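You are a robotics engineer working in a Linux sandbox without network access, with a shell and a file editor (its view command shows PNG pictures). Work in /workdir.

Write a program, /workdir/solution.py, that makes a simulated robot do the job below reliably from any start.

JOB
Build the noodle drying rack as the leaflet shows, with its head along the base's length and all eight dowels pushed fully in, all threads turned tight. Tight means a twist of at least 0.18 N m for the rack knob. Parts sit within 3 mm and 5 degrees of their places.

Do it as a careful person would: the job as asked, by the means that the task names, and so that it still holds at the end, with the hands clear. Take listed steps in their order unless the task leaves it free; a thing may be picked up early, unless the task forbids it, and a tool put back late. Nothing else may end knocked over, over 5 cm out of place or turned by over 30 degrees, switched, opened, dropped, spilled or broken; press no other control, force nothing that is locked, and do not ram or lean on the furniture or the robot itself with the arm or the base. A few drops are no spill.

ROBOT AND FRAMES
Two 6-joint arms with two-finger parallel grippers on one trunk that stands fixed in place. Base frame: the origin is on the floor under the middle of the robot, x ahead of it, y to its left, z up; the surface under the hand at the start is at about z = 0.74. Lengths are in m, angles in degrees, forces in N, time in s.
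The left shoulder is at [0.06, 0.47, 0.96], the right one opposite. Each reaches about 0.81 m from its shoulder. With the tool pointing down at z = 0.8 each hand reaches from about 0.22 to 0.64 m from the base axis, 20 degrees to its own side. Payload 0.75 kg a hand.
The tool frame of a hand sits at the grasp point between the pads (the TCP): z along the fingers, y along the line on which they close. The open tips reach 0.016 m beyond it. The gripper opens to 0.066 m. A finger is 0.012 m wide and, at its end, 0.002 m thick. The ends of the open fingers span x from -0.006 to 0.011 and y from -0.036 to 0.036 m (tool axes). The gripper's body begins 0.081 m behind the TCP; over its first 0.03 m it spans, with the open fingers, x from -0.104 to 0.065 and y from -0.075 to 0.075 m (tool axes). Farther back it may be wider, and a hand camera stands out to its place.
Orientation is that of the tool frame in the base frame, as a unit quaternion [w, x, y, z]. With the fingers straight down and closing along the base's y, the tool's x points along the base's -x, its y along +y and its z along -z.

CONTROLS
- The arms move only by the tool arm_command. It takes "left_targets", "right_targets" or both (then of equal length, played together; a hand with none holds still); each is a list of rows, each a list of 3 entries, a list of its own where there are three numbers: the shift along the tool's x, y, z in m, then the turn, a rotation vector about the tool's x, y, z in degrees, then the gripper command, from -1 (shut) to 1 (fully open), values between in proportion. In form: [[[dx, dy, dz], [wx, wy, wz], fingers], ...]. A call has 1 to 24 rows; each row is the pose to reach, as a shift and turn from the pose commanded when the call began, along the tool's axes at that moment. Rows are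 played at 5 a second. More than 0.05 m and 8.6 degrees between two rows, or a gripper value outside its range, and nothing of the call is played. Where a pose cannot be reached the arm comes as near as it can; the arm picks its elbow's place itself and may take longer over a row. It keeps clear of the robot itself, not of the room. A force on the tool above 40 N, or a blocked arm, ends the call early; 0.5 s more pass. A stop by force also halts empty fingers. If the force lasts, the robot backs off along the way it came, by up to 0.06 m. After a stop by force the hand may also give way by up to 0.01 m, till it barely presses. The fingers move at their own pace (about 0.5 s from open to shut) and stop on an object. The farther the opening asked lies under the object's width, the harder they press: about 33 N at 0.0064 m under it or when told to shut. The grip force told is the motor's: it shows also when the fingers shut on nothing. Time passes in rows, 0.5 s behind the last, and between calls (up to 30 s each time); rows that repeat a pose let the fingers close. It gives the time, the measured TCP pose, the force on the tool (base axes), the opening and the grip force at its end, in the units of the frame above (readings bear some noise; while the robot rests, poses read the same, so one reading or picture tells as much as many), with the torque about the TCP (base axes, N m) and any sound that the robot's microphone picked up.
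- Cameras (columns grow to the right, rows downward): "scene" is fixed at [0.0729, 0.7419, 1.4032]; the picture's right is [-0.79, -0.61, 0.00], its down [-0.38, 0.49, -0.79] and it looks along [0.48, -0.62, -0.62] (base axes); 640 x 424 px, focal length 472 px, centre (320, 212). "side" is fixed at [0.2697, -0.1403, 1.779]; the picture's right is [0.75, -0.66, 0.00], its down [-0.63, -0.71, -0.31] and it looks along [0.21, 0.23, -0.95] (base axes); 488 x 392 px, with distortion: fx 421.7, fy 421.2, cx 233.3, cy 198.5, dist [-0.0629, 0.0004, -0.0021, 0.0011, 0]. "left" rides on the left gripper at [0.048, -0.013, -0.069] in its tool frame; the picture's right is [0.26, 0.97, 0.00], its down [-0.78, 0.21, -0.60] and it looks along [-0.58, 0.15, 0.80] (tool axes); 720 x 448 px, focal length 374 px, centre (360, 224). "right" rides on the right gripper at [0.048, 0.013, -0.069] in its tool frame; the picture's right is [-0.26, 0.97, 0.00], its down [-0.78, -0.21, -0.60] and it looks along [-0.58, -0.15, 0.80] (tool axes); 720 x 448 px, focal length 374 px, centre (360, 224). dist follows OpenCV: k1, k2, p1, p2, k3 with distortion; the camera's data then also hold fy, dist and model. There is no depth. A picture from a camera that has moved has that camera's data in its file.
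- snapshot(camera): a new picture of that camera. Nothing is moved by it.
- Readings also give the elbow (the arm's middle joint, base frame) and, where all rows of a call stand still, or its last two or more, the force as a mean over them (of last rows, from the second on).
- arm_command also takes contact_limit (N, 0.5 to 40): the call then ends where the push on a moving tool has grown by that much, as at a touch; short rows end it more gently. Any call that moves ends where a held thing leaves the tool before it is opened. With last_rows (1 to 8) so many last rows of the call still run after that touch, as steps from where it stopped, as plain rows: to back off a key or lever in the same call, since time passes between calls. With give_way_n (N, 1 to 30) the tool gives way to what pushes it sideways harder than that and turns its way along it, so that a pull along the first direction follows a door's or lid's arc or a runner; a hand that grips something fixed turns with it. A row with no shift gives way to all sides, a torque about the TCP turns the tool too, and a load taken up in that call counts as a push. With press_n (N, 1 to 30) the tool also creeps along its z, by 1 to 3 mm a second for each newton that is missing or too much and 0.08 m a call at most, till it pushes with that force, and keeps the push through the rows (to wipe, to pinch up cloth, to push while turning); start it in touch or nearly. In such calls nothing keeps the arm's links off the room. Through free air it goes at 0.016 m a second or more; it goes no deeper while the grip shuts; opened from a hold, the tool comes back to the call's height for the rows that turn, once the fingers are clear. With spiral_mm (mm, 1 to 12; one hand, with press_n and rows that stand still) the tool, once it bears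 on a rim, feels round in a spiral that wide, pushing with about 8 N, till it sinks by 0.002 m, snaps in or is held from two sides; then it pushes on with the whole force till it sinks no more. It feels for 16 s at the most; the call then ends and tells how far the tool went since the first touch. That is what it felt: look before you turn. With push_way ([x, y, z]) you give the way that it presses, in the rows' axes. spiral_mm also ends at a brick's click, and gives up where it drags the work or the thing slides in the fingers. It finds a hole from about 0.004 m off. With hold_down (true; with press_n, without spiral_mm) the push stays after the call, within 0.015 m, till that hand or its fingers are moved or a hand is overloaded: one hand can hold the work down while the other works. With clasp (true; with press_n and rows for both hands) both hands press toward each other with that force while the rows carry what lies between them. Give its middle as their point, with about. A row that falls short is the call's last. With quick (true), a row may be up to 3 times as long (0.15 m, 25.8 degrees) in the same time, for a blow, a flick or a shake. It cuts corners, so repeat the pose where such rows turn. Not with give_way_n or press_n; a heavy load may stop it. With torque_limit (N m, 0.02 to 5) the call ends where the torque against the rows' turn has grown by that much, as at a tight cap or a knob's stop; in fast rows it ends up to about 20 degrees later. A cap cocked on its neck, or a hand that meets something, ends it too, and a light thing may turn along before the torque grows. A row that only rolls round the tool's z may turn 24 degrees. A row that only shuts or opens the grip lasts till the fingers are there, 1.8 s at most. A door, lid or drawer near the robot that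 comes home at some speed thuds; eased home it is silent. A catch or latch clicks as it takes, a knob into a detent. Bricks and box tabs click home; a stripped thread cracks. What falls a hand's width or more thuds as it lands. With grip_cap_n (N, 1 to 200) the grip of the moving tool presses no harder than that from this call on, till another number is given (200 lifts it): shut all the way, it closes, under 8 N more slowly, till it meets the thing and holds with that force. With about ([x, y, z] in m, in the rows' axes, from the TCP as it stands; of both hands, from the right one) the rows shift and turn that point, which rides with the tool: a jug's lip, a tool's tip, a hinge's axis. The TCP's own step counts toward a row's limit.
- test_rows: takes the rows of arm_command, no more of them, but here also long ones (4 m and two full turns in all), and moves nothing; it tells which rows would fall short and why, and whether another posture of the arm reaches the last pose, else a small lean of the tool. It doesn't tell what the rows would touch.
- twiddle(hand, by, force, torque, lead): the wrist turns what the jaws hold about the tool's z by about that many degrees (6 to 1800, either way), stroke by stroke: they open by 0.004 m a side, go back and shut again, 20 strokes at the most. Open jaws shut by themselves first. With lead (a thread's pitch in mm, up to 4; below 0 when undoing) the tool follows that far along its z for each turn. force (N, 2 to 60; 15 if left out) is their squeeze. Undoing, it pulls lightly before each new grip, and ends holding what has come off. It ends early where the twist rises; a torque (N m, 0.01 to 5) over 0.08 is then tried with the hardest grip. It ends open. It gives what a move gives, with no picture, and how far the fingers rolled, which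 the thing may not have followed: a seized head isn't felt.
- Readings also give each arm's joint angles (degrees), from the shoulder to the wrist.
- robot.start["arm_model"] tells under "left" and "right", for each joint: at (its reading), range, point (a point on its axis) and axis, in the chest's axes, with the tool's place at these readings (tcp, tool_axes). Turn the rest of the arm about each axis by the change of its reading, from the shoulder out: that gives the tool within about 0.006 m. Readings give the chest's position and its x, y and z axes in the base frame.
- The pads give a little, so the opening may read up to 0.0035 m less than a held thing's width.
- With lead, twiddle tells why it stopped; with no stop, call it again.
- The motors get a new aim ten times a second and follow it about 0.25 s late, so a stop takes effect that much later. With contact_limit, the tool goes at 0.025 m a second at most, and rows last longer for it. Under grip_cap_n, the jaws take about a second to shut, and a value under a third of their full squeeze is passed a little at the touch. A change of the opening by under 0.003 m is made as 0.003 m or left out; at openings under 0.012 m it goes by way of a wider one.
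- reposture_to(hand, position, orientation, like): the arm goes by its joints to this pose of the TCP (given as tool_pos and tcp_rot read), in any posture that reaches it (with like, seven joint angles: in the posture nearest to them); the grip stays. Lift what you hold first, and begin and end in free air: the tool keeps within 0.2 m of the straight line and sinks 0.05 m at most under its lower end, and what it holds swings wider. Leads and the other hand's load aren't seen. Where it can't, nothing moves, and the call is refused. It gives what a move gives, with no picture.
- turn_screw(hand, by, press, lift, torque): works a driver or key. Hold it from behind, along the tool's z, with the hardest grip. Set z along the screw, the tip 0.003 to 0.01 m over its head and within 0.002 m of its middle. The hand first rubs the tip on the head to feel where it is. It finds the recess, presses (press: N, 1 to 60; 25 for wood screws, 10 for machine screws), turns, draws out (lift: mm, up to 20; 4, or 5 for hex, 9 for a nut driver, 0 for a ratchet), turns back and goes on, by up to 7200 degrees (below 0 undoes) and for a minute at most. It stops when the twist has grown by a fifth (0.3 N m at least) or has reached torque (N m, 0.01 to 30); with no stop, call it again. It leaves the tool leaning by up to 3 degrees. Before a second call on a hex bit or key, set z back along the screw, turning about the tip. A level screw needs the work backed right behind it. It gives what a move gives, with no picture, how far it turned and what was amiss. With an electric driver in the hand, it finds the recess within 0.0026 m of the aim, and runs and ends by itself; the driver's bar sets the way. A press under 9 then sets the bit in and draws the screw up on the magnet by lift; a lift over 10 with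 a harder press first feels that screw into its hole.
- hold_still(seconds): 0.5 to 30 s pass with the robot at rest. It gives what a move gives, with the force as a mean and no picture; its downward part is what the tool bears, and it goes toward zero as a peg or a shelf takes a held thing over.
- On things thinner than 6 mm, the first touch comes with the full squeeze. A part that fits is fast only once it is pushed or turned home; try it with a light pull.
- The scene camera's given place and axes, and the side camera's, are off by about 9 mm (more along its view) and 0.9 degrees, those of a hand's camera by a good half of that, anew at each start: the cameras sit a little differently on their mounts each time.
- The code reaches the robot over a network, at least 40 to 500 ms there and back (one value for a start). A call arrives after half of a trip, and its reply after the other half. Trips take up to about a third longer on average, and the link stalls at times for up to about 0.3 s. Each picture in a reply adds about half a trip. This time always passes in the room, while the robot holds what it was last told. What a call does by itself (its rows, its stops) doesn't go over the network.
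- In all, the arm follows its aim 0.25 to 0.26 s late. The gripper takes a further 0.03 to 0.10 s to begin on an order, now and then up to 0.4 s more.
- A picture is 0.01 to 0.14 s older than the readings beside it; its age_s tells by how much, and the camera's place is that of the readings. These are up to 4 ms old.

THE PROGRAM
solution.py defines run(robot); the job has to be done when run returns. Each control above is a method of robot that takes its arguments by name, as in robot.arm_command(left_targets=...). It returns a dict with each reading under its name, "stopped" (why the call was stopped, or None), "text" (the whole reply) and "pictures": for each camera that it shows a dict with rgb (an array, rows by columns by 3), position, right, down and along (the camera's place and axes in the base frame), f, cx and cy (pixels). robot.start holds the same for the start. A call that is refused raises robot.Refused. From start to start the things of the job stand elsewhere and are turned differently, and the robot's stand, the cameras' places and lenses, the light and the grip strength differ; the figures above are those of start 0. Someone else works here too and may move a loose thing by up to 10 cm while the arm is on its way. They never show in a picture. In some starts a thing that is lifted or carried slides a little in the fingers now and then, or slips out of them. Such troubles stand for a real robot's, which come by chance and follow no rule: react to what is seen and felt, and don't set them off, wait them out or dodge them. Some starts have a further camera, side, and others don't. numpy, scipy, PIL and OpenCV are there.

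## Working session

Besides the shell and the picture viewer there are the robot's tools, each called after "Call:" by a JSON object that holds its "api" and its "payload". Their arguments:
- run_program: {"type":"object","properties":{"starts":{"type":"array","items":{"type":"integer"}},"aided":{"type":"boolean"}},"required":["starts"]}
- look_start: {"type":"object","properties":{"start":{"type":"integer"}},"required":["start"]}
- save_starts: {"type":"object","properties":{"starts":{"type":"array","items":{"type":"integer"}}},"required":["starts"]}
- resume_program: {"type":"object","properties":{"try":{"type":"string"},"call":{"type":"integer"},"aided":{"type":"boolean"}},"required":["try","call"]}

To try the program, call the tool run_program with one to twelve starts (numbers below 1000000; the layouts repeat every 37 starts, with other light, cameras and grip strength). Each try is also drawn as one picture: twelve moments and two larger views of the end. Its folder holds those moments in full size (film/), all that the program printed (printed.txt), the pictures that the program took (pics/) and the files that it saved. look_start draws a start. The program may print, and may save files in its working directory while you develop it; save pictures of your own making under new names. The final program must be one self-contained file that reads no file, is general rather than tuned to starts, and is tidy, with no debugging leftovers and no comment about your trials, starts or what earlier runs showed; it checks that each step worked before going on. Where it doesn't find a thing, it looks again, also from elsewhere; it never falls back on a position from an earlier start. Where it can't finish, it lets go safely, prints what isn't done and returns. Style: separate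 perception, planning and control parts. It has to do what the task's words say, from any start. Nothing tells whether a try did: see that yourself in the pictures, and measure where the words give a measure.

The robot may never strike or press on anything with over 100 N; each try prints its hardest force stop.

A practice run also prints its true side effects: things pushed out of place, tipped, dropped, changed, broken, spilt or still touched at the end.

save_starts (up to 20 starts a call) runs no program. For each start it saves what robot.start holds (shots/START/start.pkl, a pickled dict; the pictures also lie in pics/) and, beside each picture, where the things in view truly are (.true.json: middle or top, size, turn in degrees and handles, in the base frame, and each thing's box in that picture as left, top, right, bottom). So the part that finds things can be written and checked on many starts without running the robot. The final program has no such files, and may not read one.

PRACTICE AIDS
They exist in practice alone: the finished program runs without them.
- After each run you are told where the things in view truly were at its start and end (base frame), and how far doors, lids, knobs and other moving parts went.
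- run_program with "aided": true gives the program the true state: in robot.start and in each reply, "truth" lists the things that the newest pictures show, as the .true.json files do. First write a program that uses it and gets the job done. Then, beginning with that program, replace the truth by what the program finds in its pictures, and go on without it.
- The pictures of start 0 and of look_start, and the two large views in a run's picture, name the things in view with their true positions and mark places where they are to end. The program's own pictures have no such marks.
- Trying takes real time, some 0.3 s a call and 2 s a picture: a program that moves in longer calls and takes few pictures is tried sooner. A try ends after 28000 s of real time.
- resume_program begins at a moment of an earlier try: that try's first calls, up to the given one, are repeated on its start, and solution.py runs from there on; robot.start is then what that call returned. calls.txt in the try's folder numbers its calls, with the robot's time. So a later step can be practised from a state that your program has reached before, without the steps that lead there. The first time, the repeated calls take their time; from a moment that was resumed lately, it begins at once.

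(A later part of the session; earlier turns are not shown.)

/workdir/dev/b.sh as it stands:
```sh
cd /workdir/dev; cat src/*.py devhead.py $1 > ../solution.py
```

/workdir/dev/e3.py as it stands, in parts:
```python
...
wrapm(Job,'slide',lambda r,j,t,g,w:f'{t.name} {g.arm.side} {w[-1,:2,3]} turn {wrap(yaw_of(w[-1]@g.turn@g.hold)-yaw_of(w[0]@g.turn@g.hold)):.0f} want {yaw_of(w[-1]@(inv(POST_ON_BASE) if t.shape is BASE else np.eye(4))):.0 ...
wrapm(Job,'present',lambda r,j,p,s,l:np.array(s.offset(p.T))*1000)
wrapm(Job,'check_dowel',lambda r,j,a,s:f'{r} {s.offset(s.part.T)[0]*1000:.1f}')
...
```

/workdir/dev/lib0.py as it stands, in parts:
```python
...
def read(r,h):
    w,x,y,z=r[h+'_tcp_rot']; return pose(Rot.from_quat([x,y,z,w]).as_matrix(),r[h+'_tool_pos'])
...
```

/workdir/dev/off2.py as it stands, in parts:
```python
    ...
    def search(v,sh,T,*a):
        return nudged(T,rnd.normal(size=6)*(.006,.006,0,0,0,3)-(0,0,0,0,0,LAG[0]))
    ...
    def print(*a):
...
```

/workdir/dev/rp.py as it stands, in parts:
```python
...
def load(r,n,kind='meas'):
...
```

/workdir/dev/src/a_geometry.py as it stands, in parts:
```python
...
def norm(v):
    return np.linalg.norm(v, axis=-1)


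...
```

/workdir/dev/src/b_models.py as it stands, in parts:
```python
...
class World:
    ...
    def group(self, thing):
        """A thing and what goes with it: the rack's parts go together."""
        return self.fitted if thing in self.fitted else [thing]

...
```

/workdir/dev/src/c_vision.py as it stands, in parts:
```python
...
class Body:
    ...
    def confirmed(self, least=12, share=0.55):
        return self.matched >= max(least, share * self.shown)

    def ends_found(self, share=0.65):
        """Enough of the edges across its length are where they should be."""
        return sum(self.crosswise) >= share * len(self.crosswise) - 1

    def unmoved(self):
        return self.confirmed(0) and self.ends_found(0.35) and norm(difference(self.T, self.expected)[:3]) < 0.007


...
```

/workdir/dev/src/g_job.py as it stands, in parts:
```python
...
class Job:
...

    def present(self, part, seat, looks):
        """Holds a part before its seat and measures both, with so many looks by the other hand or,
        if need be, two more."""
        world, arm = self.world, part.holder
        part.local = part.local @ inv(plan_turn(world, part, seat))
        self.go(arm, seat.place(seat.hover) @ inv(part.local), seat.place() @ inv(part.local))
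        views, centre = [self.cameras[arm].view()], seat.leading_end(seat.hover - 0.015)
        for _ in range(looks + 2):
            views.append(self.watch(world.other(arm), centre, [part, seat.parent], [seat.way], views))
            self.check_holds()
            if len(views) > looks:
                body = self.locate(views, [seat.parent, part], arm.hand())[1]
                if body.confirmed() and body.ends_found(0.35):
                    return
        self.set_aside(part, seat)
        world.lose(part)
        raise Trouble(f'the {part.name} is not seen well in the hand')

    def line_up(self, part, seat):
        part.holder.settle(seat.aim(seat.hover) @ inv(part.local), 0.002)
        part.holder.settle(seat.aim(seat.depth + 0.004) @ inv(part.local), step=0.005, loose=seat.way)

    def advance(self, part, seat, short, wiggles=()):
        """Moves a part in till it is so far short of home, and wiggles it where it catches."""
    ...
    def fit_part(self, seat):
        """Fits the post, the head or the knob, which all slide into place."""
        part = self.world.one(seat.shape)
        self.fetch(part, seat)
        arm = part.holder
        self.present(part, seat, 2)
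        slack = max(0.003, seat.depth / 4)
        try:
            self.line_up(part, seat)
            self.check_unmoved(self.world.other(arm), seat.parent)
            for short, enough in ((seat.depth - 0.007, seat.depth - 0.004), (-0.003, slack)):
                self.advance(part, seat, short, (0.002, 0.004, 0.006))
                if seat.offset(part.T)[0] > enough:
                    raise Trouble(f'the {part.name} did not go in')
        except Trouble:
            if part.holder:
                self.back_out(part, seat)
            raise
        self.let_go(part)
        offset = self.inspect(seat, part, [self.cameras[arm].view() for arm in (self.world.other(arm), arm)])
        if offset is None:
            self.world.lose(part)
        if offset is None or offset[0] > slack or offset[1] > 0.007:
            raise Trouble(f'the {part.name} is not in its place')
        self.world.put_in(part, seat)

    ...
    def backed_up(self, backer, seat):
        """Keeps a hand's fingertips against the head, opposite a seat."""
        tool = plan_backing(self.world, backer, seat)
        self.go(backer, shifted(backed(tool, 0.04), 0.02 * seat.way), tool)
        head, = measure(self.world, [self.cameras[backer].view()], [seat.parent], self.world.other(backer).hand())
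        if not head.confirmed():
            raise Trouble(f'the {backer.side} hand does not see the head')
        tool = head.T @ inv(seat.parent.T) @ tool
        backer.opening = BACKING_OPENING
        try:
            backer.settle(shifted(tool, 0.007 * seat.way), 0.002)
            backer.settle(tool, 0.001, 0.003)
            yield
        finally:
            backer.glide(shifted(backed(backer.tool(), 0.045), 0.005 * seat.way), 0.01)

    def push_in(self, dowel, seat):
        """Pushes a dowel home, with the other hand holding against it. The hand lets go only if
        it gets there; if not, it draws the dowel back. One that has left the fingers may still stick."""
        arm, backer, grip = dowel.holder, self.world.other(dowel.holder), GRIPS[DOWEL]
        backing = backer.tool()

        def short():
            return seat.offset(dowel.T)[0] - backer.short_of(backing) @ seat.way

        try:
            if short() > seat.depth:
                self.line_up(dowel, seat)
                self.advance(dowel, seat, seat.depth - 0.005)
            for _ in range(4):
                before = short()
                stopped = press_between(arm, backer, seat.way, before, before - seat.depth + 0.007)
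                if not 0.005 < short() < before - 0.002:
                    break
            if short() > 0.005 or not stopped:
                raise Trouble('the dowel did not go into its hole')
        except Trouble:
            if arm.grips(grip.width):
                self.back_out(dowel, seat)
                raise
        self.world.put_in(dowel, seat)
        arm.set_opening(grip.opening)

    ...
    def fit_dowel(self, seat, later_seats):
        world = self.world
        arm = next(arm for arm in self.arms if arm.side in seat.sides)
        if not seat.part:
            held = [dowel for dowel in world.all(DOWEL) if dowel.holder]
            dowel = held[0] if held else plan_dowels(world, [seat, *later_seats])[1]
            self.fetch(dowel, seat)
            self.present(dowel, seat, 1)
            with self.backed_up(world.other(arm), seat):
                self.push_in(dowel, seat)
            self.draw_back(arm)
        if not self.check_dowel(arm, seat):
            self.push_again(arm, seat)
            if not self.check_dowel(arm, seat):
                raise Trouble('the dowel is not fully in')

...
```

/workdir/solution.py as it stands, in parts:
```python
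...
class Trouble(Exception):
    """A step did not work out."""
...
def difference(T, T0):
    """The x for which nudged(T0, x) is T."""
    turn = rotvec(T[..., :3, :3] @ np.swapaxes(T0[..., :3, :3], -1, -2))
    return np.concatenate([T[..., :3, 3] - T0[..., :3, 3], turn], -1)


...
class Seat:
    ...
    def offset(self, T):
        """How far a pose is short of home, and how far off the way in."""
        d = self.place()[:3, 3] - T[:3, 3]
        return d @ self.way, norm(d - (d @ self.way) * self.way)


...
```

```bash
cd /workdir/dev; cat > relstat.py <<'E'
import re,glob,sys,numpy as np
rows=[]
for f in sorted(sum([glob.glob(f'/workdir/runs/{r}_start*/out.txt') for r in sys.argv[1:]],[])):
    L=open(f).read().split('\n'); cur=None; back=[]
    for i,l in enumerate(L):
        if l.startswith('=='): step=l
        m=re.search(r'measure head .* dowel .*relerr \[(.*)\]',l)
        if m and 'present' in L[i+1]:
            e=np.array(m.group(1).split(),float); res='?'
            for k in L[i+2:i+14]:
                if 'did not go into' in k: res='miss'; break
                if 'check_dowel' in k: res='in'; break
                if 'does not see' in k: res='unseen'; break
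            b=re.search(r'measure head (\d+)/(\d+)x\S+ d=\[(.*)\]',L[i+2])
            rows.append((f.split('/')[3],'left' in step,e,res,b and (int(b[1]),int(b[1])/int(b[2]),np.linalg.norm(np.array(b[3].split(),float)))))
for res in('in','miss','unseen'):
    E=np.array([r[2] for r in rows if r[3]==res])
    if len(E): print(res,len(E),'mean',E.mean(0).round(1),'rms',np.sqrt((E**2).mean(0)).round(2),'xz pct',np.percentile(np.hypot(E[:,0],E[:,2]),[50,90,100]).round(1))
for r in rows:
    if r[3]!='in': print(r)
B=np.array([r[4] for r in rows if r[4]]); print('backer matched/share/shift',np.percentile(B,[0,2,10,50,90,100],axis=0).round(2).T)
E
python relstat.py 053 055 051
```

```text
in 104 mean [ 0.1 -0.1 -0.1] rms [1.52 1.62 0.8 ] xz pct [1.4 2.7 4.7]
miss 9 mean [ 0.1 -1.6 -0.1] rms [1.6  4.17 0.68] xz pct [1.4 2.5 2.7]
('053_start25', False, array([-0.3, -2.8, -1.4]), 'miss', (67, 0.7701149425287356, np.float64(2.86705423736629)))
('053_start25', False, array([-2. , -2.4,  0.2]), 'miss', (76, 0.8351648351648352, np.float64(1.02469507659596)))
('053_start26', True, array([-2.2,  3. , -1.2]), 'miss', (100, 0.8333333333333334, np.float64(0.14142135623730953)))
('053_start30', True, array([ 1.3,  1.2, -0.1]), 'miss', (179, 0.8325581395348837, np.float64(1.3152946437965904)))
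('053_start31', True, array([-0.3,  1. ,  0.1]), 'miss', (144, 0.8520710059171598, np.float64(0.41231056256176607)))
('053_start31', True, array([-0.7,  1.4,  0.3]), 'miss', (155, 0.8031088082901554, np.float64(0.7071067811865476)))
('053_start95', True, array([0.5, 0. , 0.3]), 'miss', (82, 0.7321428571428571, np.float64(1.5524174696260022)))
('053_start95', False, array([ 2.1, -8.4,  0.7]), 'miss', (80, 0.7272727272727273, np.float64(1.7916472867168918)))
('053_start95', False, array([ 2.7, -7.7,  0. ]), 'miss', (96, 0.9056603773584906, np.float64(0.7)))
backer matched/share/shift [[6.000e+01 6.624e+01 7.520e+01 1.020e+02 1.596e+02 1.910e+02]
 [6.000e-01 6.800e-01 7.300e-01 8.400e-01 9.200e-01 9.600e-01]
 [1.400e-01 3.400e-01 6.000e-01 1.420e+00 2.500e+00 3.220e+00]]
```

```bash
cd /workdir/dev; python - <<'E'
def sub(f,a,b):
    s=open(f).read(); assert s.count(a)==1,(f,a,s.count(a)); open(f,'w').write(s.replace(a,b))
sub('src/c_vision.py','''    def unmoved(self):
        return self.confirmed(0) and self.ends_found(0.35) and norm(difference(self.T, self.expected)[:3]) < 0.007
''','''    def shift(self):
        return norm(difference(self.T, self.expected)[:3])

    def unmoved(self):
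        return self.confirmed(0) and self.ends_found(0.35) and self.shift() < 0.007
''')
sub('src/g_job.py','''        """Keeps a hand's fingertips against the head, opposite a seat."""
''','''        """Keeps a hand's fingertips against the head, opposite a seat. The hand sees the head against
        the room, where edges can be faint, so fewer of them will do if they lie where it is expected."""
''')
sub('src/g_job.py','''        if not head.confirmed():
            raise Trouble(f'the {backer.side} hand does not see''','''        if not head.confirmed(30, 0.35 if head.shift() < 0.005 else 0.55):
            raise Trouble(f'the {backer.side} hand does not see''')
sub('src/g_job.py','self.present(dowel, seat, 1)','self.present(dowel, seat, 2)')
E
echo "dict()" > cfg.txt; sh b.sh e3.py; python -c "import ast;ast.parse(open('../solution.py').read())"
```

```text
(no output)
```

Call:
{"api": "run_program", "payload": {"starts": [106,107,108,109,110,123,119,25,31,95], "aided": true}}

```text
start 106: the program ran to its end; ended at 1465 s after 669 calls; force stops 0; side effects: none; picture: runs/057_start106/film.png
truly, at the start (base frame, m): rack base middle [0.537, 0.025, 0.757], turned -93.0 degrees; rack post middle [0.371, 0.23, 0.755], turned 91.0 degrees; rack head middle [0.377, -0.212, 0.755], turned 5.0 degrees; dowel middle [0.478, 0.33, 0.764], turned -116.0 degrees; dowel middle [0.512, 0.314, 0.764], turned -116.0 degrees; dowel middle [0.547, 0.298, 0.764], turned -116.0 degrees; dowel middle [0.581, 0.281, 0.764], turned -116.0 degrees; dowel middle [0.487, -0.245, 0.764], turned -97.0 degrees; dowel middle [0.526, -0.25, 0.764], turned -97.0 degrees; dowel middle [0.564, -0.255, 0.764], turned -97.0 degrees; dowel middle [0.602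, -0.26, 0.764], turned -97.0 degrees; rack knob middle [0.307, 0.226, 0.753], turned -45.0 degrees; dowel rest middle [0.544, -0.253, 0.751], turned -97.0 degrees; dowel rest middle [0.529, 0.306, 0.751], turned -116.0 degrees
truly, at the end (base frame, m): rack base middle [0.375, -0.059, 0.757], turned -90.0 degrees; rack post middle [0.375, -0.059, 0.865], turned 1.0 degrees; rack head middle [0.375, -0.059, 0.955], turned -89.0 degrees; dowel middle [0.41, 0.025, 0.953], turned 91.0 degrees; dowel middle [0.462, 0.025, 0.953], turned 90.0 degrees; dowel middle [0.34, 0.024, 0.953], turned 89.0 degrees; dowel middle [0.287, 0.023, 0.953], turned 90.0 degrees; dowel middle [0.289, -0.143, 0.953], turned -89.0 degrees; dowel middle [0.339, -0.142, 0.953], turned -91.0 degrees; dowel middle [0.412, -0.142, 0.953], turned -89.0 degrees; dowel middle [0.464, -0.141, 0.953], turned -89.0 degrees; rack knob middle [0.375, -0.059, 0.983], turned -25.0 degrees
calls 669 real 1621 dowel 3 into the left side: the dowel did not go into its hole | The rack is built. |

start 107: the program ran to its end; ended at 1630 s after 738 calls; force stops 0; side effects: none; picture: runs/057_start107/film.png
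truly, at the start (base frame, m): rack base middle [0.58, 0.117, 0.757], turned -3.0 degrees; rack post middle [0.352, 0.208, 0.755], turned 84.0 degrees; rack head middle [0.341, -0.183, 0.755], turned -170.0 degrees; dowel middle [0.503, 0.314, 0.764], turned -60.0 degrees; dowel middle [0.536, 0.333, 0.764], turned -60.0 degrees; dowel middle [0.569, 0.352, 0.764], turned -60.0 degrees; dowel middle [0.602, 0.371, 0.764], turned -60.0 degrees; dowel middle [0.486, -0.192, 0.764], turned -101.0 degrees; dowel middle [0.525, -0.2, 0.764], turned -101.0 degrees; dowel middle [0.562, -0.207, 0.764], turned -101.0 degrees; dowel middle [0.6, -0.214, 0.764], turned -101.0 degrees; rack knob middle [0.589, -0.08, 0.753], turned 114.0 degrees; dowel rest middle [0.552, 0.342, 0.751], turned -60.0 degrees; dowel rest middle [0.543, -0.203, 0.751], turned -101.0 degrees
truly, at the end (base frame, m): rack base middle [0.366, -0.032, 0.757], turned -89.0 degrees; rack post middle [0.365, -0.032, 0.865], turned -89.0 degrees; rack head middle [0.366, -0.032, 0.955], turned 91.0 degrees; dowel middle [0.451, 0.053, 0.953], turned -88.0 degrees; dowel middle [0.399, 0.052, 0.953], turned -88.0 degrees; dowel middle [0.33, 0.05, 0.953], turned -90.0 degrees; dowel middle [0.276, 0.049, 0.953], turned -89.0 degrees; dowel middle [0.281, -0.117, 0.953], turned -88.0 degrees; dowel middle [0.332, -0.116, 0.953], turned -89.0 degrees; dowel middle [0.404, -0.114, 0.953], turned -88.0 degrees; dowel middle [0.456, -0.113, 0.953], turned -88.0 degrees; rack knob middle [0.366, -0.032, 0.983], turned 52.0 degrees
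calls 738 real 1861 the post into the base: a move was stopped: stopped in row 9 (left hand): the held thing l | the post into the base: a move was stopped: stopped in row 6 (left hand): the held thing l | the base within reach: a move was stopped: stopped in row 13 (left hand): the held thing l | the base within reach: a move was stopped: stopped in row 6 (right hand): the held thing l | the knob onto the stud: the knob did not go in | The rack is built. |

start 108: the program ran to its end; ended at 1515 s after 748 calls; force stops 0; side effects: none; picture: runs/057_start108/film.png
truly, at the start (base frame, m): rack base middle [0.46, -0.006, 0.757], turned -145.0 degrees; rack post middle [0.371, 0.31, 0.755], turned 92.0 degrees; rack head middle [0.291, -0.081, 0.755], turned -180.0 degrees; dowel middle [0.472, 0.28, 0.764], turned -81.0 degrees; dowel middle [0.51, 0.285, 0.764], turned -81.0 degrees; dowel middle [0.547, 0.291, 0.764], turned -81.0 degrees; dowel middle [0.585, 0.297, 0.764], turned -81.0 degrees; dowel middle [0.458, -0.3, 0.764], turned -98.0 degrees; dowel middle [0.497, -0.306, 0.764], turned -98.0 degrees; dowel middle [0.535, -0.312, 0.764], turned -98.0 degrees; dowel middle [0.572, -0.317, 0.764], turned -98.0 degrees; rack knob middle [0.306, 0.234, 0.753], turned 113.0 degrees
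truly, at the end (base frame, m): rack base middle [0.348, -0.047, 0.757], turned -102.0 degrees; rack post middle [0.348, -0.047, 0.865], turned -12.0 degrees; rack head middle [0.348, -0.047, 0.955], turned 78.0 degrees; dowel middle [0.45, 0.017, 0.953], turned -101.0 degrees; dowel middle [0.329, 0.042, 0.953], turned -102.0 degrees; dowel middle [0.4, 0.027, 0.953], turned -102.0 degrees; dowel middle [0.279, 0.052, 0.953], turned -102.0 degrees; dowel middle [0.246, -0.111, 0.953], turned -100.0 degrees; dowel middle [0.417, -0.146, 0.953], turned -101.0 degrees; dowel middle [0.365, -0.135, 0.953], turned -103.0 degrees; dowel middle [0.296, -0.121, 0.953], turned -102.0 degrees; rack knob middle [0.348, -0.047, 0.983], turned 102.0 degrees
calls 748 real 1662 dowel 1 into the left side: the dowel did not go into its hole | dowel 2 into the left side: the dowel did not go into its hole | The rack is built. |

start 109: the program ran to its end; ended at 1612 s after 776 calls; force stops 0; side effects: none; picture: runs/057_start109/film.png
truly, at the start (base frame, m): rack base middle [0.402, 0.062, 0.757], turned -88.0 degrees; rack post middle [0.291, 0.301, 0.755], turned 92.0 degrees; rack head middle [0.322, -0.166, 0.755], turned 8.0 degrees; dowel middle [0.392, 0.273, 0.764], turned -81.0 degrees; dowel middle [0.43, 0.279, 0.764], turned -81.0 degrees; dowel middle [0.467, 0.285, 0.764], turned -81.0 degrees; dowel middle [0.505, 0.291, 0.764], turned -81.0 degrees; dowel middle [0.42, -0.267, 0.764], turned -103.0 degrees; dowel middle [0.459, -0.275, 0.764], turned -103.0 degrees; dowel middle [0.496, -0.284, 0.764], turned -103.0 degrees; dowel middle [0.533, -0.292, 0.764], turned -103.0 degrees; rack knob middle [0.459, -0.125, 0.753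], turned 58.0 degrees; dowel rest middle [0.448, 0.282, 0.751], turned -81.0 degrees; dowel rest middle [0.476, -0.279, 0.751], turned -103.0 degrees; leaflet middle [0.756, 0.033, 0.873], turned -82.0 degrees
truly, at the end (base frame, m): rack base middle [0.35, -0.047, 0.757], turned -90.0 degrees; rack post middle [0.35, -0.046, 0.865], turned -89.0 degrees; rack head middle [0.35, -0.046, 0.955], turned -89.0 degrees; dowel middle [0.312, 0.036, 0.953], turned -89.0 degrees; dowel middle [0.259, 0.036, 0.953], turned -88.0 degrees; dowel middle [0.385, 0.037, 0.953], turned -90.0 degrees; dowel middle [0.437, 0.038, 0.953], turned -89.0 degrees; dowel middle [0.316, -0.13, 0.953], turned -89.0 degrees; dowel middle [0.263, -0.13, 0.953], turned -89.0 degrees; dowel middle [0.387, -0.129, 0.953], turned -89.0 degrees; dowel middle [0.439, -0.128, 0.953], turned -90.0 degrees; rack knob middle [0.35, -0.046, 0.983], turned 54.0 degrees; dowel rest middle [0.447, 0.282, 0.751], turned -81.0 degrees
calls 776 real 1789 the base within reach: the head seems to have been moved | dowel 2 into the right side: the dowel did not go into its hole | dowel 4 into the right side: the dowel did not go into its hole | The rack is built. |

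start 110: the program ran to its end; ended at 1591 s after 739 calls; force stops 0; side effects: none; picture: runs/057_start110/film.png
truly, at the start (base frame, m): rack base middle [0.512, -0.071, 0.757], turned 21.0 degrees; rack post middle [0.345, 0.21, 0.755], turned 99.0 degrees; rack head middle [0.352, -0.383, 0.755], turned 7.0 degrees; dowel middle [0.454, 0.22, 0.764], turned -124.0 degrees; dowel middle [0.485, 0.199, 0.764], turned -124.0 degrees; dowel middle [0.517, 0.178, 0.764], turned -124.0 degrees; dowel middle [0.548, 0.157, 0.764], turned -124.0 degrees; dowel middle [0.461, -0.412, 0.764], turned -92.0 degrees; dowel middle [0.5, -0.413, 0.764], turned -92.0 degrees; dowel middle [0.538, -0.414, 0.764], turned -92.0 degrees; dowel middle [0.576, -0.415, 0.764], turned -92.0 degrees; rack knob middle [0.31, -0.013, 0.753], turned -154.0 degrees; dowel rest middle [0.518, -0.413, 0.751], turned -92.0 degrees; leaflet middle [0.749, -0.131, 0.873], turned -86.0 degrees; dowel rest middle [0.5, 0.189, 0.751], turned -124.0 degrees
truly, at the end (base frame, m): rack base middle [0.348, -0.057, 0.757], turned 76.0 degrees; rack post middle [0.348, -0.057, 0.865], turned -13.0 degrees; rack head middle [0.348, -0.057, 0.955], turned 77.0 degrees; dowel middle [0.283, 0.044, 0.953], turned 75.0 degrees; dowel middle [0.334, 0.032, 0.953], turned 75.0 degrees; dowel middle [0.451, 0.004, 0.953], turned -102.0 degrees; dowel middle [0.401, 0.016, 0.953], turned 78.0 degrees; dowel middle [0.244, -0.118, 0.953], turned -103.0 degrees; dowel middle [0.294, -0.13, 0.953], turned -103.0 degrees; dowel middle [0.363, -0.146, 0.953], turned -104.0 degrees; dowel middle [0.415, -0.158, 0.953], turned -103.0 degrees; rack knob middle [0.348, -0.057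, 0.983], turned 170.0 degrees; dowel rest middle [0.518, -0.413, 0.751], turned -92.0 degrees
calls 739 real 1797 the base within reach: a move was stopped: stopped in row 5 (right hand): the held thing l | dowel 4 into the left side: the dowel did not go into its hole | The rack is built. |

start 123: the program ran to its end; ended at 1573 s after 721 calls; force stops 0; side effects: none; picture: runs/057_start123/film.png
truly, at the start (base frame, m): rack base middle [0.591, 0.068, 0.757], turned -1.0 degrees; rack post middle [0.397, 0.237, 0.755], turned 86.0 degrees; rack head middle [0.375, -0.162, 0.755], turned 174.0 degrees; dowel middle [0.486, 0.325, 0.764], turned -89.0 degrees; dowel middle [0.524, 0.325, 0.764], turned -89.0 degrees; dowel middle [0.562, 0.326, 0.764], turned -89.0 degrees; dowel middle [0.6, 0.326, 0.764], turned -89.0 degrees; dowel middle [0.497, -0.173, 0.764], turned -118.0 degrees; dowel middle [0.532, -0.192, 0.764], turned -118.0 degrees; dowel middle [0.566, -0.21, 0.764], turned -118.0 degrees; dowel middle [0.599, -0.228, 0.764], turned -118.0 degrees; rack knob middle [0.361, 0.028, 0.753], turned -67.0 degrees; dowel rest middle [0.542, 0.325, 0.751], turned -89.0 degrees
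truly, at the end (base frame, m): rack base middle [0.363, -0.051, 0.757], turned -94.0 degrees; rack post middle [0.363, -0.051, 0.865], turned -94.0 degrees; rack head middle [0.363, -0.051, 0.955], turned 86.0 degrees; dowel middle [0.282, 0.038, 0.953], turned -95.0 degrees; dowel middle [0.403, 0.029, 0.953], turned -93.0 degrees; dowel middle [0.457, 0.026, 0.953], turned -94.0 degrees; dowel middle [0.334, 0.035, 0.953], turned -95.0 degrees; dowel middle [0.393, -0.136, 0.953], turned -94.0 degrees; dowel middle [0.445, -0.14, 0.953], turned -94.0 degrees; dowel middle [0.27, -0.128, 0.953], turned -94.0 degrees; dowel middle [0.323, -0.131, 0.953], turned -93.0 degrees; rack knob middle [0.363, -0.051, 0.983], turned -136.0 degrees
calls 721 real 1824 dowel 3 into the left side: the dowel did not go into its hole | The rack is built. |

start 119: the program ran to its end; ended at 1342 s after 637 calls; force stops 0; side effects: none; picture: runs/057_start119/film.png
truly, at the start (base frame, m): rack base middle [0.504, -0.038, 0.757], turned 50.0 degrees; rack post middle [0.294, 0.274, 0.755], turned 103.0 degrees; rack head middle [0.352, -0.376, 0.755], turned -14.0 degrees; dowel middle [0.579, 0.291, 0.764], turned -106.0 degrees; dowel middle [0.616, 0.281, 0.764], turned -106.0 degrees; dowel middle [0.652, 0.27, 0.764], turned -106.0 degrees; dowel middle [0.689, 0.26, 0.764], turned -106.0 degrees; dowel middle [0.475, -0.309, 0.764], turned -105.0 degrees; dowel middle [0.513, -0.32, 0.764], turned -105.0 degrees; dowel middle [0.55, -0.33, 0.764], turned -105.0 degrees; dowel middle [0.586, -0.34, 0.764], turned -105.0 degrees; rack knob middle [0.326, -0.202, 0.753], turned 63.0 degrees; dowel rest middle [0.53, -0.325, 0.751], turned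 -105.0 degrees; leaflet middle [0.753, -0.079, 0.873], turned -88.0 degrees
truly, at the end (base frame, m): rack base middle [0.35, -0.051, 0.757], turned 84.0 degrees; rack post middle [0.349, -0.051, 0.865], turned -6.0 degrees; rack head middle [0.35, -0.051, 0.955], turned -96.0 degrees; dowel middle [0.395, 0.028, 0.953], turned -96.0 degrees; dowel middle [0.325, 0.035, 0.953], turned -98.0 degrees; dowel middle [0.272, 0.041, 0.953], turned -97.0 degrees; dowel middle [0.448, 0.022, 0.953], turned -98.0 degrees; dowel middle [0.427, -0.143, 0.953], turned -97.0 degrees; dowel middle [0.376, -0.138, 0.953], turned -96.0 degrees; dowel middle [0.254, -0.124, 0.953], turned -95.0 degrees; dowel middle [0.306, -0.13, 0.953], turned -95.0 degrees; rack knob middle [0.349, -0.051, 0.983], turned -45.0 degrees
calls 637 real 1531 The rack is built. |

start 25: the program ran to its end; ended at 1664 s after 688 calls; force stops 0; side effects: none; picture: runs/057_start25/film.png
truly, at the start (base frame, m): rack base middle [0.511, -0.094, 0.757], turned 112.0 degrees; rack post middle [0.449, 0.177, 0.755], turned 72.0 degrees; rack head middle [0.378, -0.485, 0.755], turned 16.0 degrees; dowel middle [0.554, 0.234, 0.764], turned -108.0 degrees; dowel middle [0.59, 0.222, 0.764], turned -108.0 degrees; dowel middle [0.626, 0.21, 0.764], turned -108.0 degrees; dowel middle [0.662, 0.199, 0.764], turned -108.0 degrees; dowel middle [0.498, -0.355, 0.764], turned -87.0 degrees; dowel middle [0.537, -0.353, 0.764], turned -87.0 degrees; dowel middle [0.575, -0.351, 0.764], turned -87.0 degrees; dowel middle [0.613, -0.35, 0.764], turned -87.0 degrees; rack knob middle [0.322, 0.096, 0.753], turned 90.0 degrees
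truly, at the end (base frame, m): rack base middle [0.406, -0.11, 0.757], turned 106.0 degrees; rack post middle [0.406, -0.11, 0.865], turned -75.0 degrees; rack head middle [0.406, -0.11, 0.955], turned 105.0 degrees; dowel middle [0.301, -0.052, 0.953], turned -76.0 degrees; dowel middle [0.352, -0.038, 0.953], turned -76.0 degrees; dowel middle [0.469, -0.007, 0.953], turned -74.0 degrees; dowel middle [0.42, -0.02, 0.953], turned -75.0 degrees; dowel middle [0.392, -0.2, 0.953], turned -76.0 degrees; dowel middle [0.343, -0.213, 0.953], turned -75.0 degrees; dowel middle [0.463, -0.181, 0.953], turned -75.0 degrees; dowel middle [0.513, -0.167, 0.953], turned -75.0 degrees; rack knob middle [0.406, -0.11, 0.983], turned 9.0 degrees
calls 688 real 1844 The rack is built. |

start 31: the program ran to its end; ended at 1388 s after 648 calls; force stops 0; side effects: none; picture: runs/057_start31/film.png
truly, at the start (base frame, m): rack base middle [0.519, 0.03, 0.757], turned 99.0 degrees; rack post middle [0.375, 0.219, 0.755], turned 90.0 degrees; rack head middle [0.351, -0.251, 0.755], turned -154.0 degrees; dowel middle [0.476, 0.22, 0.764], turned -85.0 degrees; dowel middle [0.513, 0.224, 0.764], turned -85.0 degrees; dowel middle [0.551, 0.227, 0.764], turned -85.0 degrees; dowel middle [0.589, 0.23, 0.764], turned -85.0 degrees; dowel middle [0.513, -0.307, 0.764], turned -119.0 degrees; dowel middle [0.547, -0.327, 0.764], turned -119.0 degrees; dowel middle [0.581, -0.345, 0.764], turned -119.0 degrees; dowel middle [0.614, -0.363, 0.764], turned -119.0 degrees; rack knob middle [0.318, 0.199, 0.753], turned 104.0 degrees; dowel rest middle [0.531, 0.225, 0.751], turned -85.0 degrees; dowel rest middle [0.563, -0.335, 0.751], turned -119.0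 degrees
truly, at the end (base frame, m): rack base middle [0.387, -0.072, 0.757], turned 87.0 degrees; rack post middle [0.387, -0.071, 0.865], turned -93.0 degrees; rack head middle [0.387, -0.071, 0.955], turned -93.0 degrees; dowel middle [0.478, 0.007, 0.953], turned -91.0 degrees; dowel middle [0.426, 0.01, 0.953], turned -92.0 degrees; dowel middle [0.357, 0.013, 0.953], turned -94.0 degrees; dowel middle [0.305, 0.016, 0.953], turned -94.0 degrees; dowel middle [0.296, -0.15, 0.953], turned -93.0 degrees; dowel middle [0.471, -0.159, 0.953], turned -93.0 degrees; dowel middle [0.349, -0.153, 0.953], turned -92.0 degrees; dowel middle [0.42, -0.156, 0.953], turned -93.0 degrees; rack knob middle [0.387, -0.071, 0.983], turned 122.0 degrees
calls 648 real 1585 The rack is built. |

start 95: the program ran to its end; ended at 1569 s after 702 calls; force stops 0; side effects: none; picture: runs/057_start95/film.png
truly, at the start (base frame, m): rack base middle [0.495, 0.031, 0.757], turned 178.0 degrees; rack post middle [0.351, 0.243, 0.755], turned 91.0 degrees; rack head middle [0.361, -0.3, 0.755], turned 19.0 degrees; dowel middle [0.496, 0.266, 0.764], turned -83.0 degrees; dowel middle [0.534, 0.27, 0.764], turned -83.0 degrees; dowel middle [0.572, 0.275, 0.764], turned -83.0 degrees; dowel middle [0.609, 0.28, 0.764], turned -83.0 degrees; dowel middle [0.568, -0.297, 0.764], turned -89.0 degrees; dowel middle [0.608, -0.296, 0.764], turned -89.0 degrees; dowel middle [0.646, -0.295, 0.764], turned -89.0 degrees; dowel middle [0.684, -0.294, 0.764], turned -89.0 degrees; rack knob middle [0.35, -0.043, 0.753], turned -94.0 degrees; dowel rest middle [0.552, 0.272, 0.751], turned -83.0 degrees
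truly, at the end (base frame, m): rack base middle [0.412, -0.11, 0.757], turned 109.0 degrees; rack post middle [0.412, -0.11, 0.865], turned -71.0 degrees; rack head middle [0.412, -0.11, 0.955], turned 109.0 degrees; dowel middle [0.467, -0.004, 0.953], turned -71.0 degrees; dowel middle [0.418, -0.02, 0.953], turned -70.0 degrees; dowel middle [0.351, -0.043, 0.953], turned -71.0 degrees; dowel middle [0.303, -0.059, 0.953], turned -72.0 degrees; dowel middle [0.356, -0.217, 0.953], turned -71.0 degrees; dowel middle [0.472, -0.178, 0.953], turned -72.0 degrees; dowel middle [0.523, -0.16, 0.953], turned -70.0 degrees; dowel middle [0.405, -0.2, 0.953], turned -71.0 degrees; rack knob middle [0.412, -0.11, 0.983], turned -82.0 degrees
calls 702 real 1737 the base within reach: a move was stopped: stopped in row 10 (right hand): the held thing  | The rack is built. |
```

```bash
cd /workdir/dev; cp old/final_052.py ../solution.py; cmp ../solution.py old/final_052.py && echo restored; python relstat.py 057; for s in 106 108 109 110 123; do grep -B7 -A7 "did not go into its hole" ../runs/057_start$s/out.txt | grep -v "measure dowel\|take dowel\|^==" | cut -c1-150 | sed "s/^/$s /" | grep "advance\|press\|did not\|relerr"; done; grep -A14 "== 2 the post" ../runs/057_start107/out.txt | cut -c1-170
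```

```text
restored
in 80 mean [ 0.1  0.  -0.2] rms [1.1  1.19 0.86] xz pct [1.2 2.  3.1]
miss 7 mean [-0.3  0.3 -0.8] rms [0.77 1.86 1.25] xz pct [1.4 2.2 2.4]
('057_start106', True, array([-1.2,  1.5, -1.7]), 'miss', (144, 0.8275862068965517, np.float64(1.8055470085267789)))
('057_start108', True, array([-0.2, -0.4, -0.2]), 'miss', (187, 0.8538812785388128, np.float64(0.5099019513592785)))
('057_start108', True, array([ 0.2,  1.9, -1.4]), 'miss', (183, 0.915, np.float64(1.02469507659596)))
('057_start109', False, array([0.1, 0.7, 0.5]), 'miss', (77, 0.7475728155339806, np.float64(2.009975124224178)))
('057_start109', False, array([ 0.7, -3.8, -2.3]), 'miss', (74, 0.7474747474747475, np.float64(1.2369316876852983)))
('057_start110', True, array([-0.4,  1.7,  0.1]), 'miss', (87, 0.7837837837837838, np.float64(0.45825756949558405)))
('057_start123', True, array([-1.4,  0.6, -0.7]), 'miss', (120, 0.7947019867549668, np.float64(1.7492855684535902)))
backer matched/share/shift [[ 57.    66.6   75.   101.   160.   200.  ]
 [  0.66   0.68   0.74   0.83   0.9    0.94]
 [  0.3    0.44   0.58   1.26   2.1    2.89]]
106    [394] measure head 253/263x79/84 d=[-0.5  0.   0.5] 0.3deg dowel 140/164x36/37 d=[-0.2 -0.6 -3.8] 0.4deg relerr [-1.2  1.5 -1.7]
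106    [401-402] advance want 18 got [22.    3.28]
106    [406] press 24.2 | 3:-0.0 6:0.4 9:0.5 9:-0.0 | drift [1.3 0.9 0.8]
106 dowel 3 into the left side: the dowel did not go into its hole
106    [414] measure head 156/166x27/32 d=[-0.1 -0.4  0.1] 0.4deg dowel 128/146x33/38 d=[-0.1 -0.9  0.4] 0.7deg relerr [-0.7  1.4 -0.6]
106    [426-427] advance want 18 got [19.07  0.06]
106    [436] press 19.1 | 3:3.2 3:6.8 3:12.3 3:17.8 3:19.2 6:19.4 9:19.4 12:19.5 12:18.7 | drift [3.1 3.  2.6]
108    [324] measure head 136/151x54/56 d=[0.4 0.  0.1] 2.3deg dowel 105/125x23/28 d=[ 0.5 -0.8 -2.1] 0.6deg relerr [-0.2 -0.4 -0.2]
108    [334-335] advance want 18 got [20.91  2.64]
108    [339] press 21.1 | 3:0.1 6:0.1 9:0.1 9:-0.1 | drift [0.8 0.7 0.2]
108 dowel 1 into the left side: the dowel did not go into its hole
108    [348] measure head 172/186x43/45 d=[ 0.1 -0.2  0.3] 0.9deg dowel 118/148x33/39 d=[ 0.1  0.1 -0.1] 0.3deg relerr [ 0.1 -0.5 -0.4]
108    [360-361] advance want 18 got [18.39  0.83]
108    [371] press 19.2 | 3:2.3 3:3.5 6:7.4 6:11.9 6:17.8 6:21.1 6:20.9 9:21.0 12:21.1 12:20.9 | drift [2.2 0.9 0.9]
108    [392] measure head 257/281x82/88 d=[-1.2  1.7  0.8] 0.3deg dowel 107/116x19/22 d=[-1.6 -1.  -2.7] 0.9deg relerr [ 0.2  1.9 -1.4]
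108    [408-409] advance want 18 got [22.2   4.04]
108    [413] press 22.2 | 3:-0.1 6:0.1 9:0.1 9:-0.1 | drift [0.4 1.2 0.5]
108 dowel 2 into the left side: the dowel did not go into its hole
108    [422] measure head 254/282x84/91 d=[ 0.  -0.1  0.3] 0.4deg dowel 101/118x21/26 d=[ 0.1 -1.2 -0.1] 0.8deg relerr [ 0.3  0.6 -0.8]
108    [434-435] advance want 18 got [20.22  0.93]
108    [439] press 19.1 | 3:0.0 6:0.4 9:0.4 9:4.3 | drift [1.  1.2 1.1]
108    [449] press 14.7 | 3:2.5 3:5.7 3:8.0 3:11.5 3:15.2 3:16.6 6:16.7 9:16.7 12:16.8 12:16.4 | drift [2.2 2.  1.5]
109    [589] measure head 224/256x37/54 d=[ 0.2 -0.9  1.4] 0.2deg dowel 92/95x16/17 d=[0.3 3.7 0. ] 0.9deg relerr [0.1 0.7 0.5]
109    [603-604] advance want 18 got [21.37  2.08]
109    [608] press 22.1 | 3:-0.1 6:0.1 9:0.2 9:-0.1 | drift [1.1 0.8 0.4]
109 dowel 2 into the right side: the dowel did not go into its hole
109    [616] measure head 229/259x38/53 d=[-0.2  0.7 -0. ] 0.1deg dowel 99/104x25/28 d=[-0.5  0.2 -0.8] 1.1deg relerr [-0.2 -0.3  0.7]
109    [626-627] advance want 18 got [17.44  0.44]
109    [639] press 17.6 | 3:2.8 3:5.7 3:8.9 3:12.2 3:16.0 3:17.9 3:17.7 6:17.9 9:18.4 12:20.2 12:21.2 12:20.8 | drift [1.6 2.9 2.3]
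109    [711] measure head 90/145x39/83 d=[-3.4 -0.3  1.4] 0.5deg dowel 126/129x14/16 d=[-1.5  1.7 -3.7] 0.4deg relerr [ 0.7 -3.8 -2.3]
109    [721-722] advance want 18 got [22.92  3.33]
109    [726] press 24.6 | 3:0.1 6:0.2 9:0.5 9:-0.2 | drift [1.7 1.4 0.3]
109 dowel 4 into the right side: the dowel did not go into its hole
109    [735] measure head 136/177x50/82 d=[ 1.8 -0.4  0. ] 0.7deg dowel 176/178x36/38 d=[0.9 2.5 1.7] 1.6deg relerr [-0.6 -0.4 -0.3]
109    [744-745] advance want 18 got [17.08  0.45]
109    [753] press 16.3 | 3:3.6 3:9.1 3:15.9 3:17.0 6:17.2 9:17.5 12:17.7 12:17.0 | drift [1.6 3.5 1.7]
110    [495] measure head 136/141x48/49 d=[-1.4  0.3  0.9] 0.2deg dowel 136/150x26/30 d=[-0.1 -2.5 -2.9] 0.8deg relerr [-0.4  1.7  0.1]
110    [503-504] advance want 18 got [23.11  2.81]
110    [508] press 23.5 | 3:0.1 6:0.1 9:0.4 9:0.0 | drift [0.6 1.  0.6]
110 dowel 4 into the left side: the dowel did not go into its hole
110    [517] measure head 141/165x62/76 d=[ 0.3 -0.2  0.3] 0.2deg dowel 134/165x27/32 d=[-0.2 -1.4  0.5] 0.2deg relerr [-0.7 -0.  -0.1]
110    [530-531] advance want 18 got [17.44  0.84]
110    [539] press 16.3 | 3:6.6 3:16.1 3:18.2 3:18.2 6:18.5 9:18.2 12:18.4 12:18.2 | drift [3.5 2.5 2.5]
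123    [441] measure head 192/208x24/33 d=[-0.9  0.2  1.1] 0.2deg dowel 117/131x18/28 d=[ 0.3  0.1 -3.2] 0.8deg relerr [-1.4  0.6 -0.7]
123    [449-450] advance want 18 got [21.94  3.52]
123    [454] press 23.5 | 3:-0.1 6:-0.1 9:-0.1 9:-0.1 | drift [0.9 1.  1. ]
123 dowel 3 into the left side: the dowel did not go into its hole
123    [462] measure head 180/202x35/49 d=[ 1.3  0.3 -0.6] 0.4deg dowel 129/135x26/27 d=[ 0.9 -0.3  1.4] 0.8deg relerr [-0.8  0.8  1.6]
123    [469-470] advance want 18 got [18.77  1.52]
123    [479] press 19.1 | 3:4.4 3:10.2 3:16.5 3:18.8 3:18.7 6:18.7 9:18.6 12:18.8 12:18.5 | drift [2.4 4.3 2.6]
== 2 the post into the base call 58 t=143.0 real 181
   [61] measure post 54/54x7/7 d=[ 1.1 -0.8 -0.1] 0.1deg
   [63] measure post 47/47x8/8 d=[-0.2 -0.3  0.2] 0.2deg
   [67] measure post 20/23x5/5 d=[ 0.5 -0.9 -0. ] 0.4deg
   TEXT 69 ['stopped in row 9 (left hand): the held thing left the tool; the commanded pose is now the measured one']
   [70] STOP a move was stopped: stopped in row 9 (left hand): the held thing left the tool; the commanded pose is now the measured one
the post into the base: a move was stopped: stopped in row 9 (left hand): the held thing left the tool; the commanded pose is now the measured one
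   [78] find_missing: still {} [('post', 0.365, 0.213, 0.755, -83)]
   [80] measure post 54/54x7/7 d=[ 0.3 -0.5  0.1] 0.1deg
   [82] measure post 47/47x8/8 d=[0.3 0.5 0.5] 0.1deg
   [84] measure post 27/31x5/5 d=[ 1.5 -1.  -0.4] 0.7deg
   TEXT 86 ['stopped in row 6 (left hand): the held thing left the tool; the commanded pose is now the measured one']
   [87] STOP a move was stopped: stopped in row 6 (left hand): the held thing left the tool; the commanded pose is now the measured one
the post into the base: a move was stopped: stopped in row 6 (left hand): the held thing left the tool; the commanded pose is now the measured one
   [94] find_missing: still {} [('post', 0.365, 0.214, 0.755, -83)]
```

```bash
cd /workdir/dev; cat > advstat.py <<'E'
import re,glob,sys,numpy as np
rows=[]
for f in sorted(sum([glob.glob(f'/workdir/runs/{r}_start*/out.txt') for r in sys.argv[1:]],[])):
    L=open(f).read().split('\n')
    for i,l in enumerate(L):
        m=re.search(r'advance want 18 got \[(.*)\]',l)
        if m and 'press' in L[i+1]:
            k=i+1
            while 'press' in L[k]: k+=1
            rows.append((*np.array(m[1].split(),float),'did not go into' in L[k],f.split('/')[3]))
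R=np.array([r[:3] for r in rows])
for lo,hi in((0,1),(1,1.5),(1.5,2),(2,2.5),(2.5,3),(3,9)):
    k=(R[:,1]>=lo)&(R[:,1]<hi); print('off line',lo,hi,'n',k.sum(),'miss',int(R[k,2].sum()))
for lo,hi in((0,19),(19,20),(20,21),(21,22),(22,40)):
    k=(R[:,0]>=lo)&(R[:,0]<hi); print('short',lo,hi,'n',k.sum(),'miss',int(R[k,2].sum()))
print([(r[3],float(r[0]),float(r[1])) for r in rows if r[2]])
E
python advstat.py 053 055 057; grep -n "HOLE_DEPTH" src/b_models.py | head -2
python - <<'E'
import pickle,glob
for f in sorted(glob.glob('/workdir/dev/src/*.py')): exec(open(f).read())
np.set_printoptions(precision=1,suppress=True,linewidth=200)
for run,a,b in(('057_start106',398,402),('057_start108',331,335),('057_start108',405,409),('057_start110',500,504),('057_start123',446,450),('057_start106',423,427)):
    st0,LOG=pickle.load(open(f'/workdir/runs/{run}/log.pkl','rb')); print(run)
    P=np.array([LOG[i-1][2]['left_tool_pos'] for i in range(a,b+1)])*1000; Q=np.array([LOG[i-1][2]['left_joint angles'] for i in range(a,b+1)])
    print('  moves',*np.diff(P,axis=0),' last dq',np.delete(Q[-1]-Q[-2],2),'F',LOG[b-2][2]['left_contact_force'],LOG[b-1][2]['left_contact_force'])
E
```

```text
off line 0 1 n 127 miss 2
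off line 1 1.5 n 36 miss 1
off line 1.5 2 n 16 miss 1
off line 2 2.5 n 8 miss 2
off line 2.5 3 n 5 miss 3
off line 3 9 n 8 miss 7
short 0 19 n 127 miss 2
short 19 20 n 45 miss 2
short 20 21 n 15 miss 2
short 21 22 n 4 miss 3
short 22 40 n 9 miss 7
[('053_start25', 24.57, 2.06), ('053_start25', 22.86, 3.25), ('053_start26', 22.41, 4.31), ('053_start30', 21.74, 2.61), ('053_start31', 19.7, 1.15), ('053_start31', 19.56, 1.63), ('053_start95', 20.1, 3.62), ('053_start95', 17.95, 0.59), ('053_start95', 17.26, 0.84), ('057_start106', 22.0, 3.28), ('057_start108', 20.91, 2.64), ('057_start108', 22.2, 4.04), ('057_start109', 21.37, 2.08), ('057_start109', 22.92, 3.33), ('057_start110', 23.11, 2.81), ('057_start123', 21.94, 3.52)]
115:HEAD_HALF_WIDTH, HOLE_DEPTH = 0.026, 0.0228
285:    middle = (along, face * (HEAD_HALF_WIDTH - HOLE_DEPTH + DOWEL_HALF), 0)
057_start106
  moves [0.  0.  0.2] [-0.9  1.3  1.3] [  0.3 -19.    1.5] [ 3.5 -5.5  0.3]  last dq [ 0.3  1.3 -2.2 -0.6  0.6  0.9] F [-1.9, 2.4, -1.3] [-0.8, 5.5, 0.1]
057_start108
  moves [ 1.2 -0.8  0.8] [ -3.  -15.8   0.2] [-0.6 -1.8  0.2] [ 1.2 -6.  -0.9]  last dq [ 0.8  0.9 -1.3 -1.4 -0.1  2.2] F [-1.7, 0.9, 0.1] [-1.9, 7.4, -0.4]
057_start108
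  moves [-0.9 -0.6  0.1] [-0.2  1.  -1. ] [ 1.2 -1.7  0.6] [ 2.5 -4.7 -1. ]  last dq [ 0.3  1.2 -1.8 -0.8  0.7  1.3] F [0.0, -1.5, 0.5] [-1.1, 6.2, -0.7]
057_start110
  moves [0.6 4.1 3.7] [ -3.5 -14.6  -1.2] [-0.4 -0.3 -0.6] [ 0.1 -5.9 -2.2]  last dq [ 0.7  0.8 -1.4 -0.9 -0.1  1.9] F [10.8, -8.4, 2.6] [1.4, 1.4, 0.3]
057_start123
  moves [ -0.7 -16.5  -0.9] [-1.8 -0.2  1.7] [ 1.1 -0.8  0.6] [ 2.8 -5.   0.9]  last dq [ 0.4  1.  -1.7 -0.8  0.3  1.3] F [-4.1, 4.0, -2.8] [-5.0, 8.8, -2.1]
057_start106
  moves [-1.2  0.3 -3. ] [-1.1 -0.2  1.8] [0.8 0.4 0.8] [ 0.2 -8.  -0.1]  last dq [ 0.8  1.3 -2.2 -0.7  0.8  1.3] F [2.9, -2.0, -3.4] [-6.9, 7.0, -4.3]
```

```bash
cd /workdir/dev; python - <<'E'
def sub(f,a,b):
    s=open(f).read(); assert s.count(a)==1,(f,a,s.count(a)); open(f,'w').write(s.replace(a,b))
g='src/g_job.py'
sub(g,'''    def present(self, part, seat, looks):
        """Holds a part before its seat and measures both, with so many looks by the other hand or,
        if need be, two more."""
''','''    def present(self, part, seat):
        """Holds a part before its seat and measures both, with two looks by the other hand or, if
        need be, up to four."""
''')
sub(g,'for _ in range(looks + 2):','for looks in range(1, 5):')
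sub(g,'if len(views) > looks:','if looks >= 2:')
sub(g,'self.present(part, seat, 2)','self.present(part, seat)')
sub(g,'self.present(dowel, seat, 2)','self.present(dowel, seat)')
sub(g,'''    def push_in(self, dowel, seat):
''','''    def start_dowel(self, dowel, seat):
        """Sets a dowel's tip into the mouth of its hole. Where the soft arm strays from its line on
        the last millimetres, it begins afresh."""
        for _ in range(3):
            self.line_up(dowel, seat)
            self.advance(dowel, seat, seat.depth - 0.005)
            short, aside = seat.offset(dowel.T)
            if short < seat.depth - 0.003 or aside < 0.002:
                return

    def push_in(self, dowel, seat):
''')
sub(g,'''                self.line_up(dowel, seat)
                self.advance(dowel, seat, seat.depth - 0.005)
            for _ in range(4):''','''                self.start_dowel(dowel, seat)
            for _ in range(4):''')
sub('e3.py',"lambda r,j,p,s,l:","lambda r,j,p,s:")
E
cat src/*.py > ../solution.py; cp ../solution.py old/final_058.py; diff old/final_052.py ../solution.py; python -c "import ast;ast.parse(open('../solution.py').read())"; awk 'length>120' ../solution.py | wc -l
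```

```text
722a723,725
>     def shift(self):
>         return norm(difference(self.T, self.expected)[:3])
> 
724c727
<         return self.confirmed(0) and self.ends_found(0.35) and norm(difference(self.T, self.expected)[:3]) < 0.007
---
>         return self.confirmed(0) and self.ends_found(0.35) and self.shift() < 0.007
2218,2220c2221,2223
<     def present(self, part, seat, looks):
<         """Holds a part before its seat and measures both, with so many looks by the other hand or,
<         if need be, two more."""
---
>     def present(self, part, seat):
>         """Holds a part before its seat and measures both, with two looks by the other hand or, if
>         need be, up to four."""
2225c2228
<         for _ in range(looks + 2):
---
>         for looks in range(1, 5):
2228c2231
<             if len(views) > looks:
---
>             if looks >= 2:
2268c2271
<         self.present(part, seat, 2)
---
>         self.present(part, seat)
2346c2349,2350
<         """Keeps a hand's fingertips against the head, opposite a seat."""
---
>         """Keeps a hand's fingertips against the head, opposite a seat. The hand sees the head against
>         the room, where edges can be faint, so fewer of them will do if they lie where it is expected."""
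2350c2354
<         if not head.confirmed():
---
>         if not head.confirmed(30, 0.35 if head.shift() < 0.005 else 0.55):
2360a2365,2374
>     def start_dowel(self, dowel, seat):
>         """Sets a dowel's tip into the mouth of its hole. Where the soft arm strays from its line on
>         the last millimetres, it begins afresh."""
>         for _ in range(3):
>             self.line_up(dowel, seat)
>             self.advance(dowel, seat, seat.depth - 0.005)
>             short, aside = seat.offset(dowel.T)
>             if short < seat.depth - 0.003 or aside < 0.002:
>                 return
> 
2372,2373c2386
<                 self.line_up(dowel, seat)
<                 self.advance(dowel, seat, seat.depth - 0.005)
---
>                 self.start_dowel(dowel, seat)
2428c2441
<             self.present(dowel, seat, 1)
---
>             self.present(dowel, seat)
0
```

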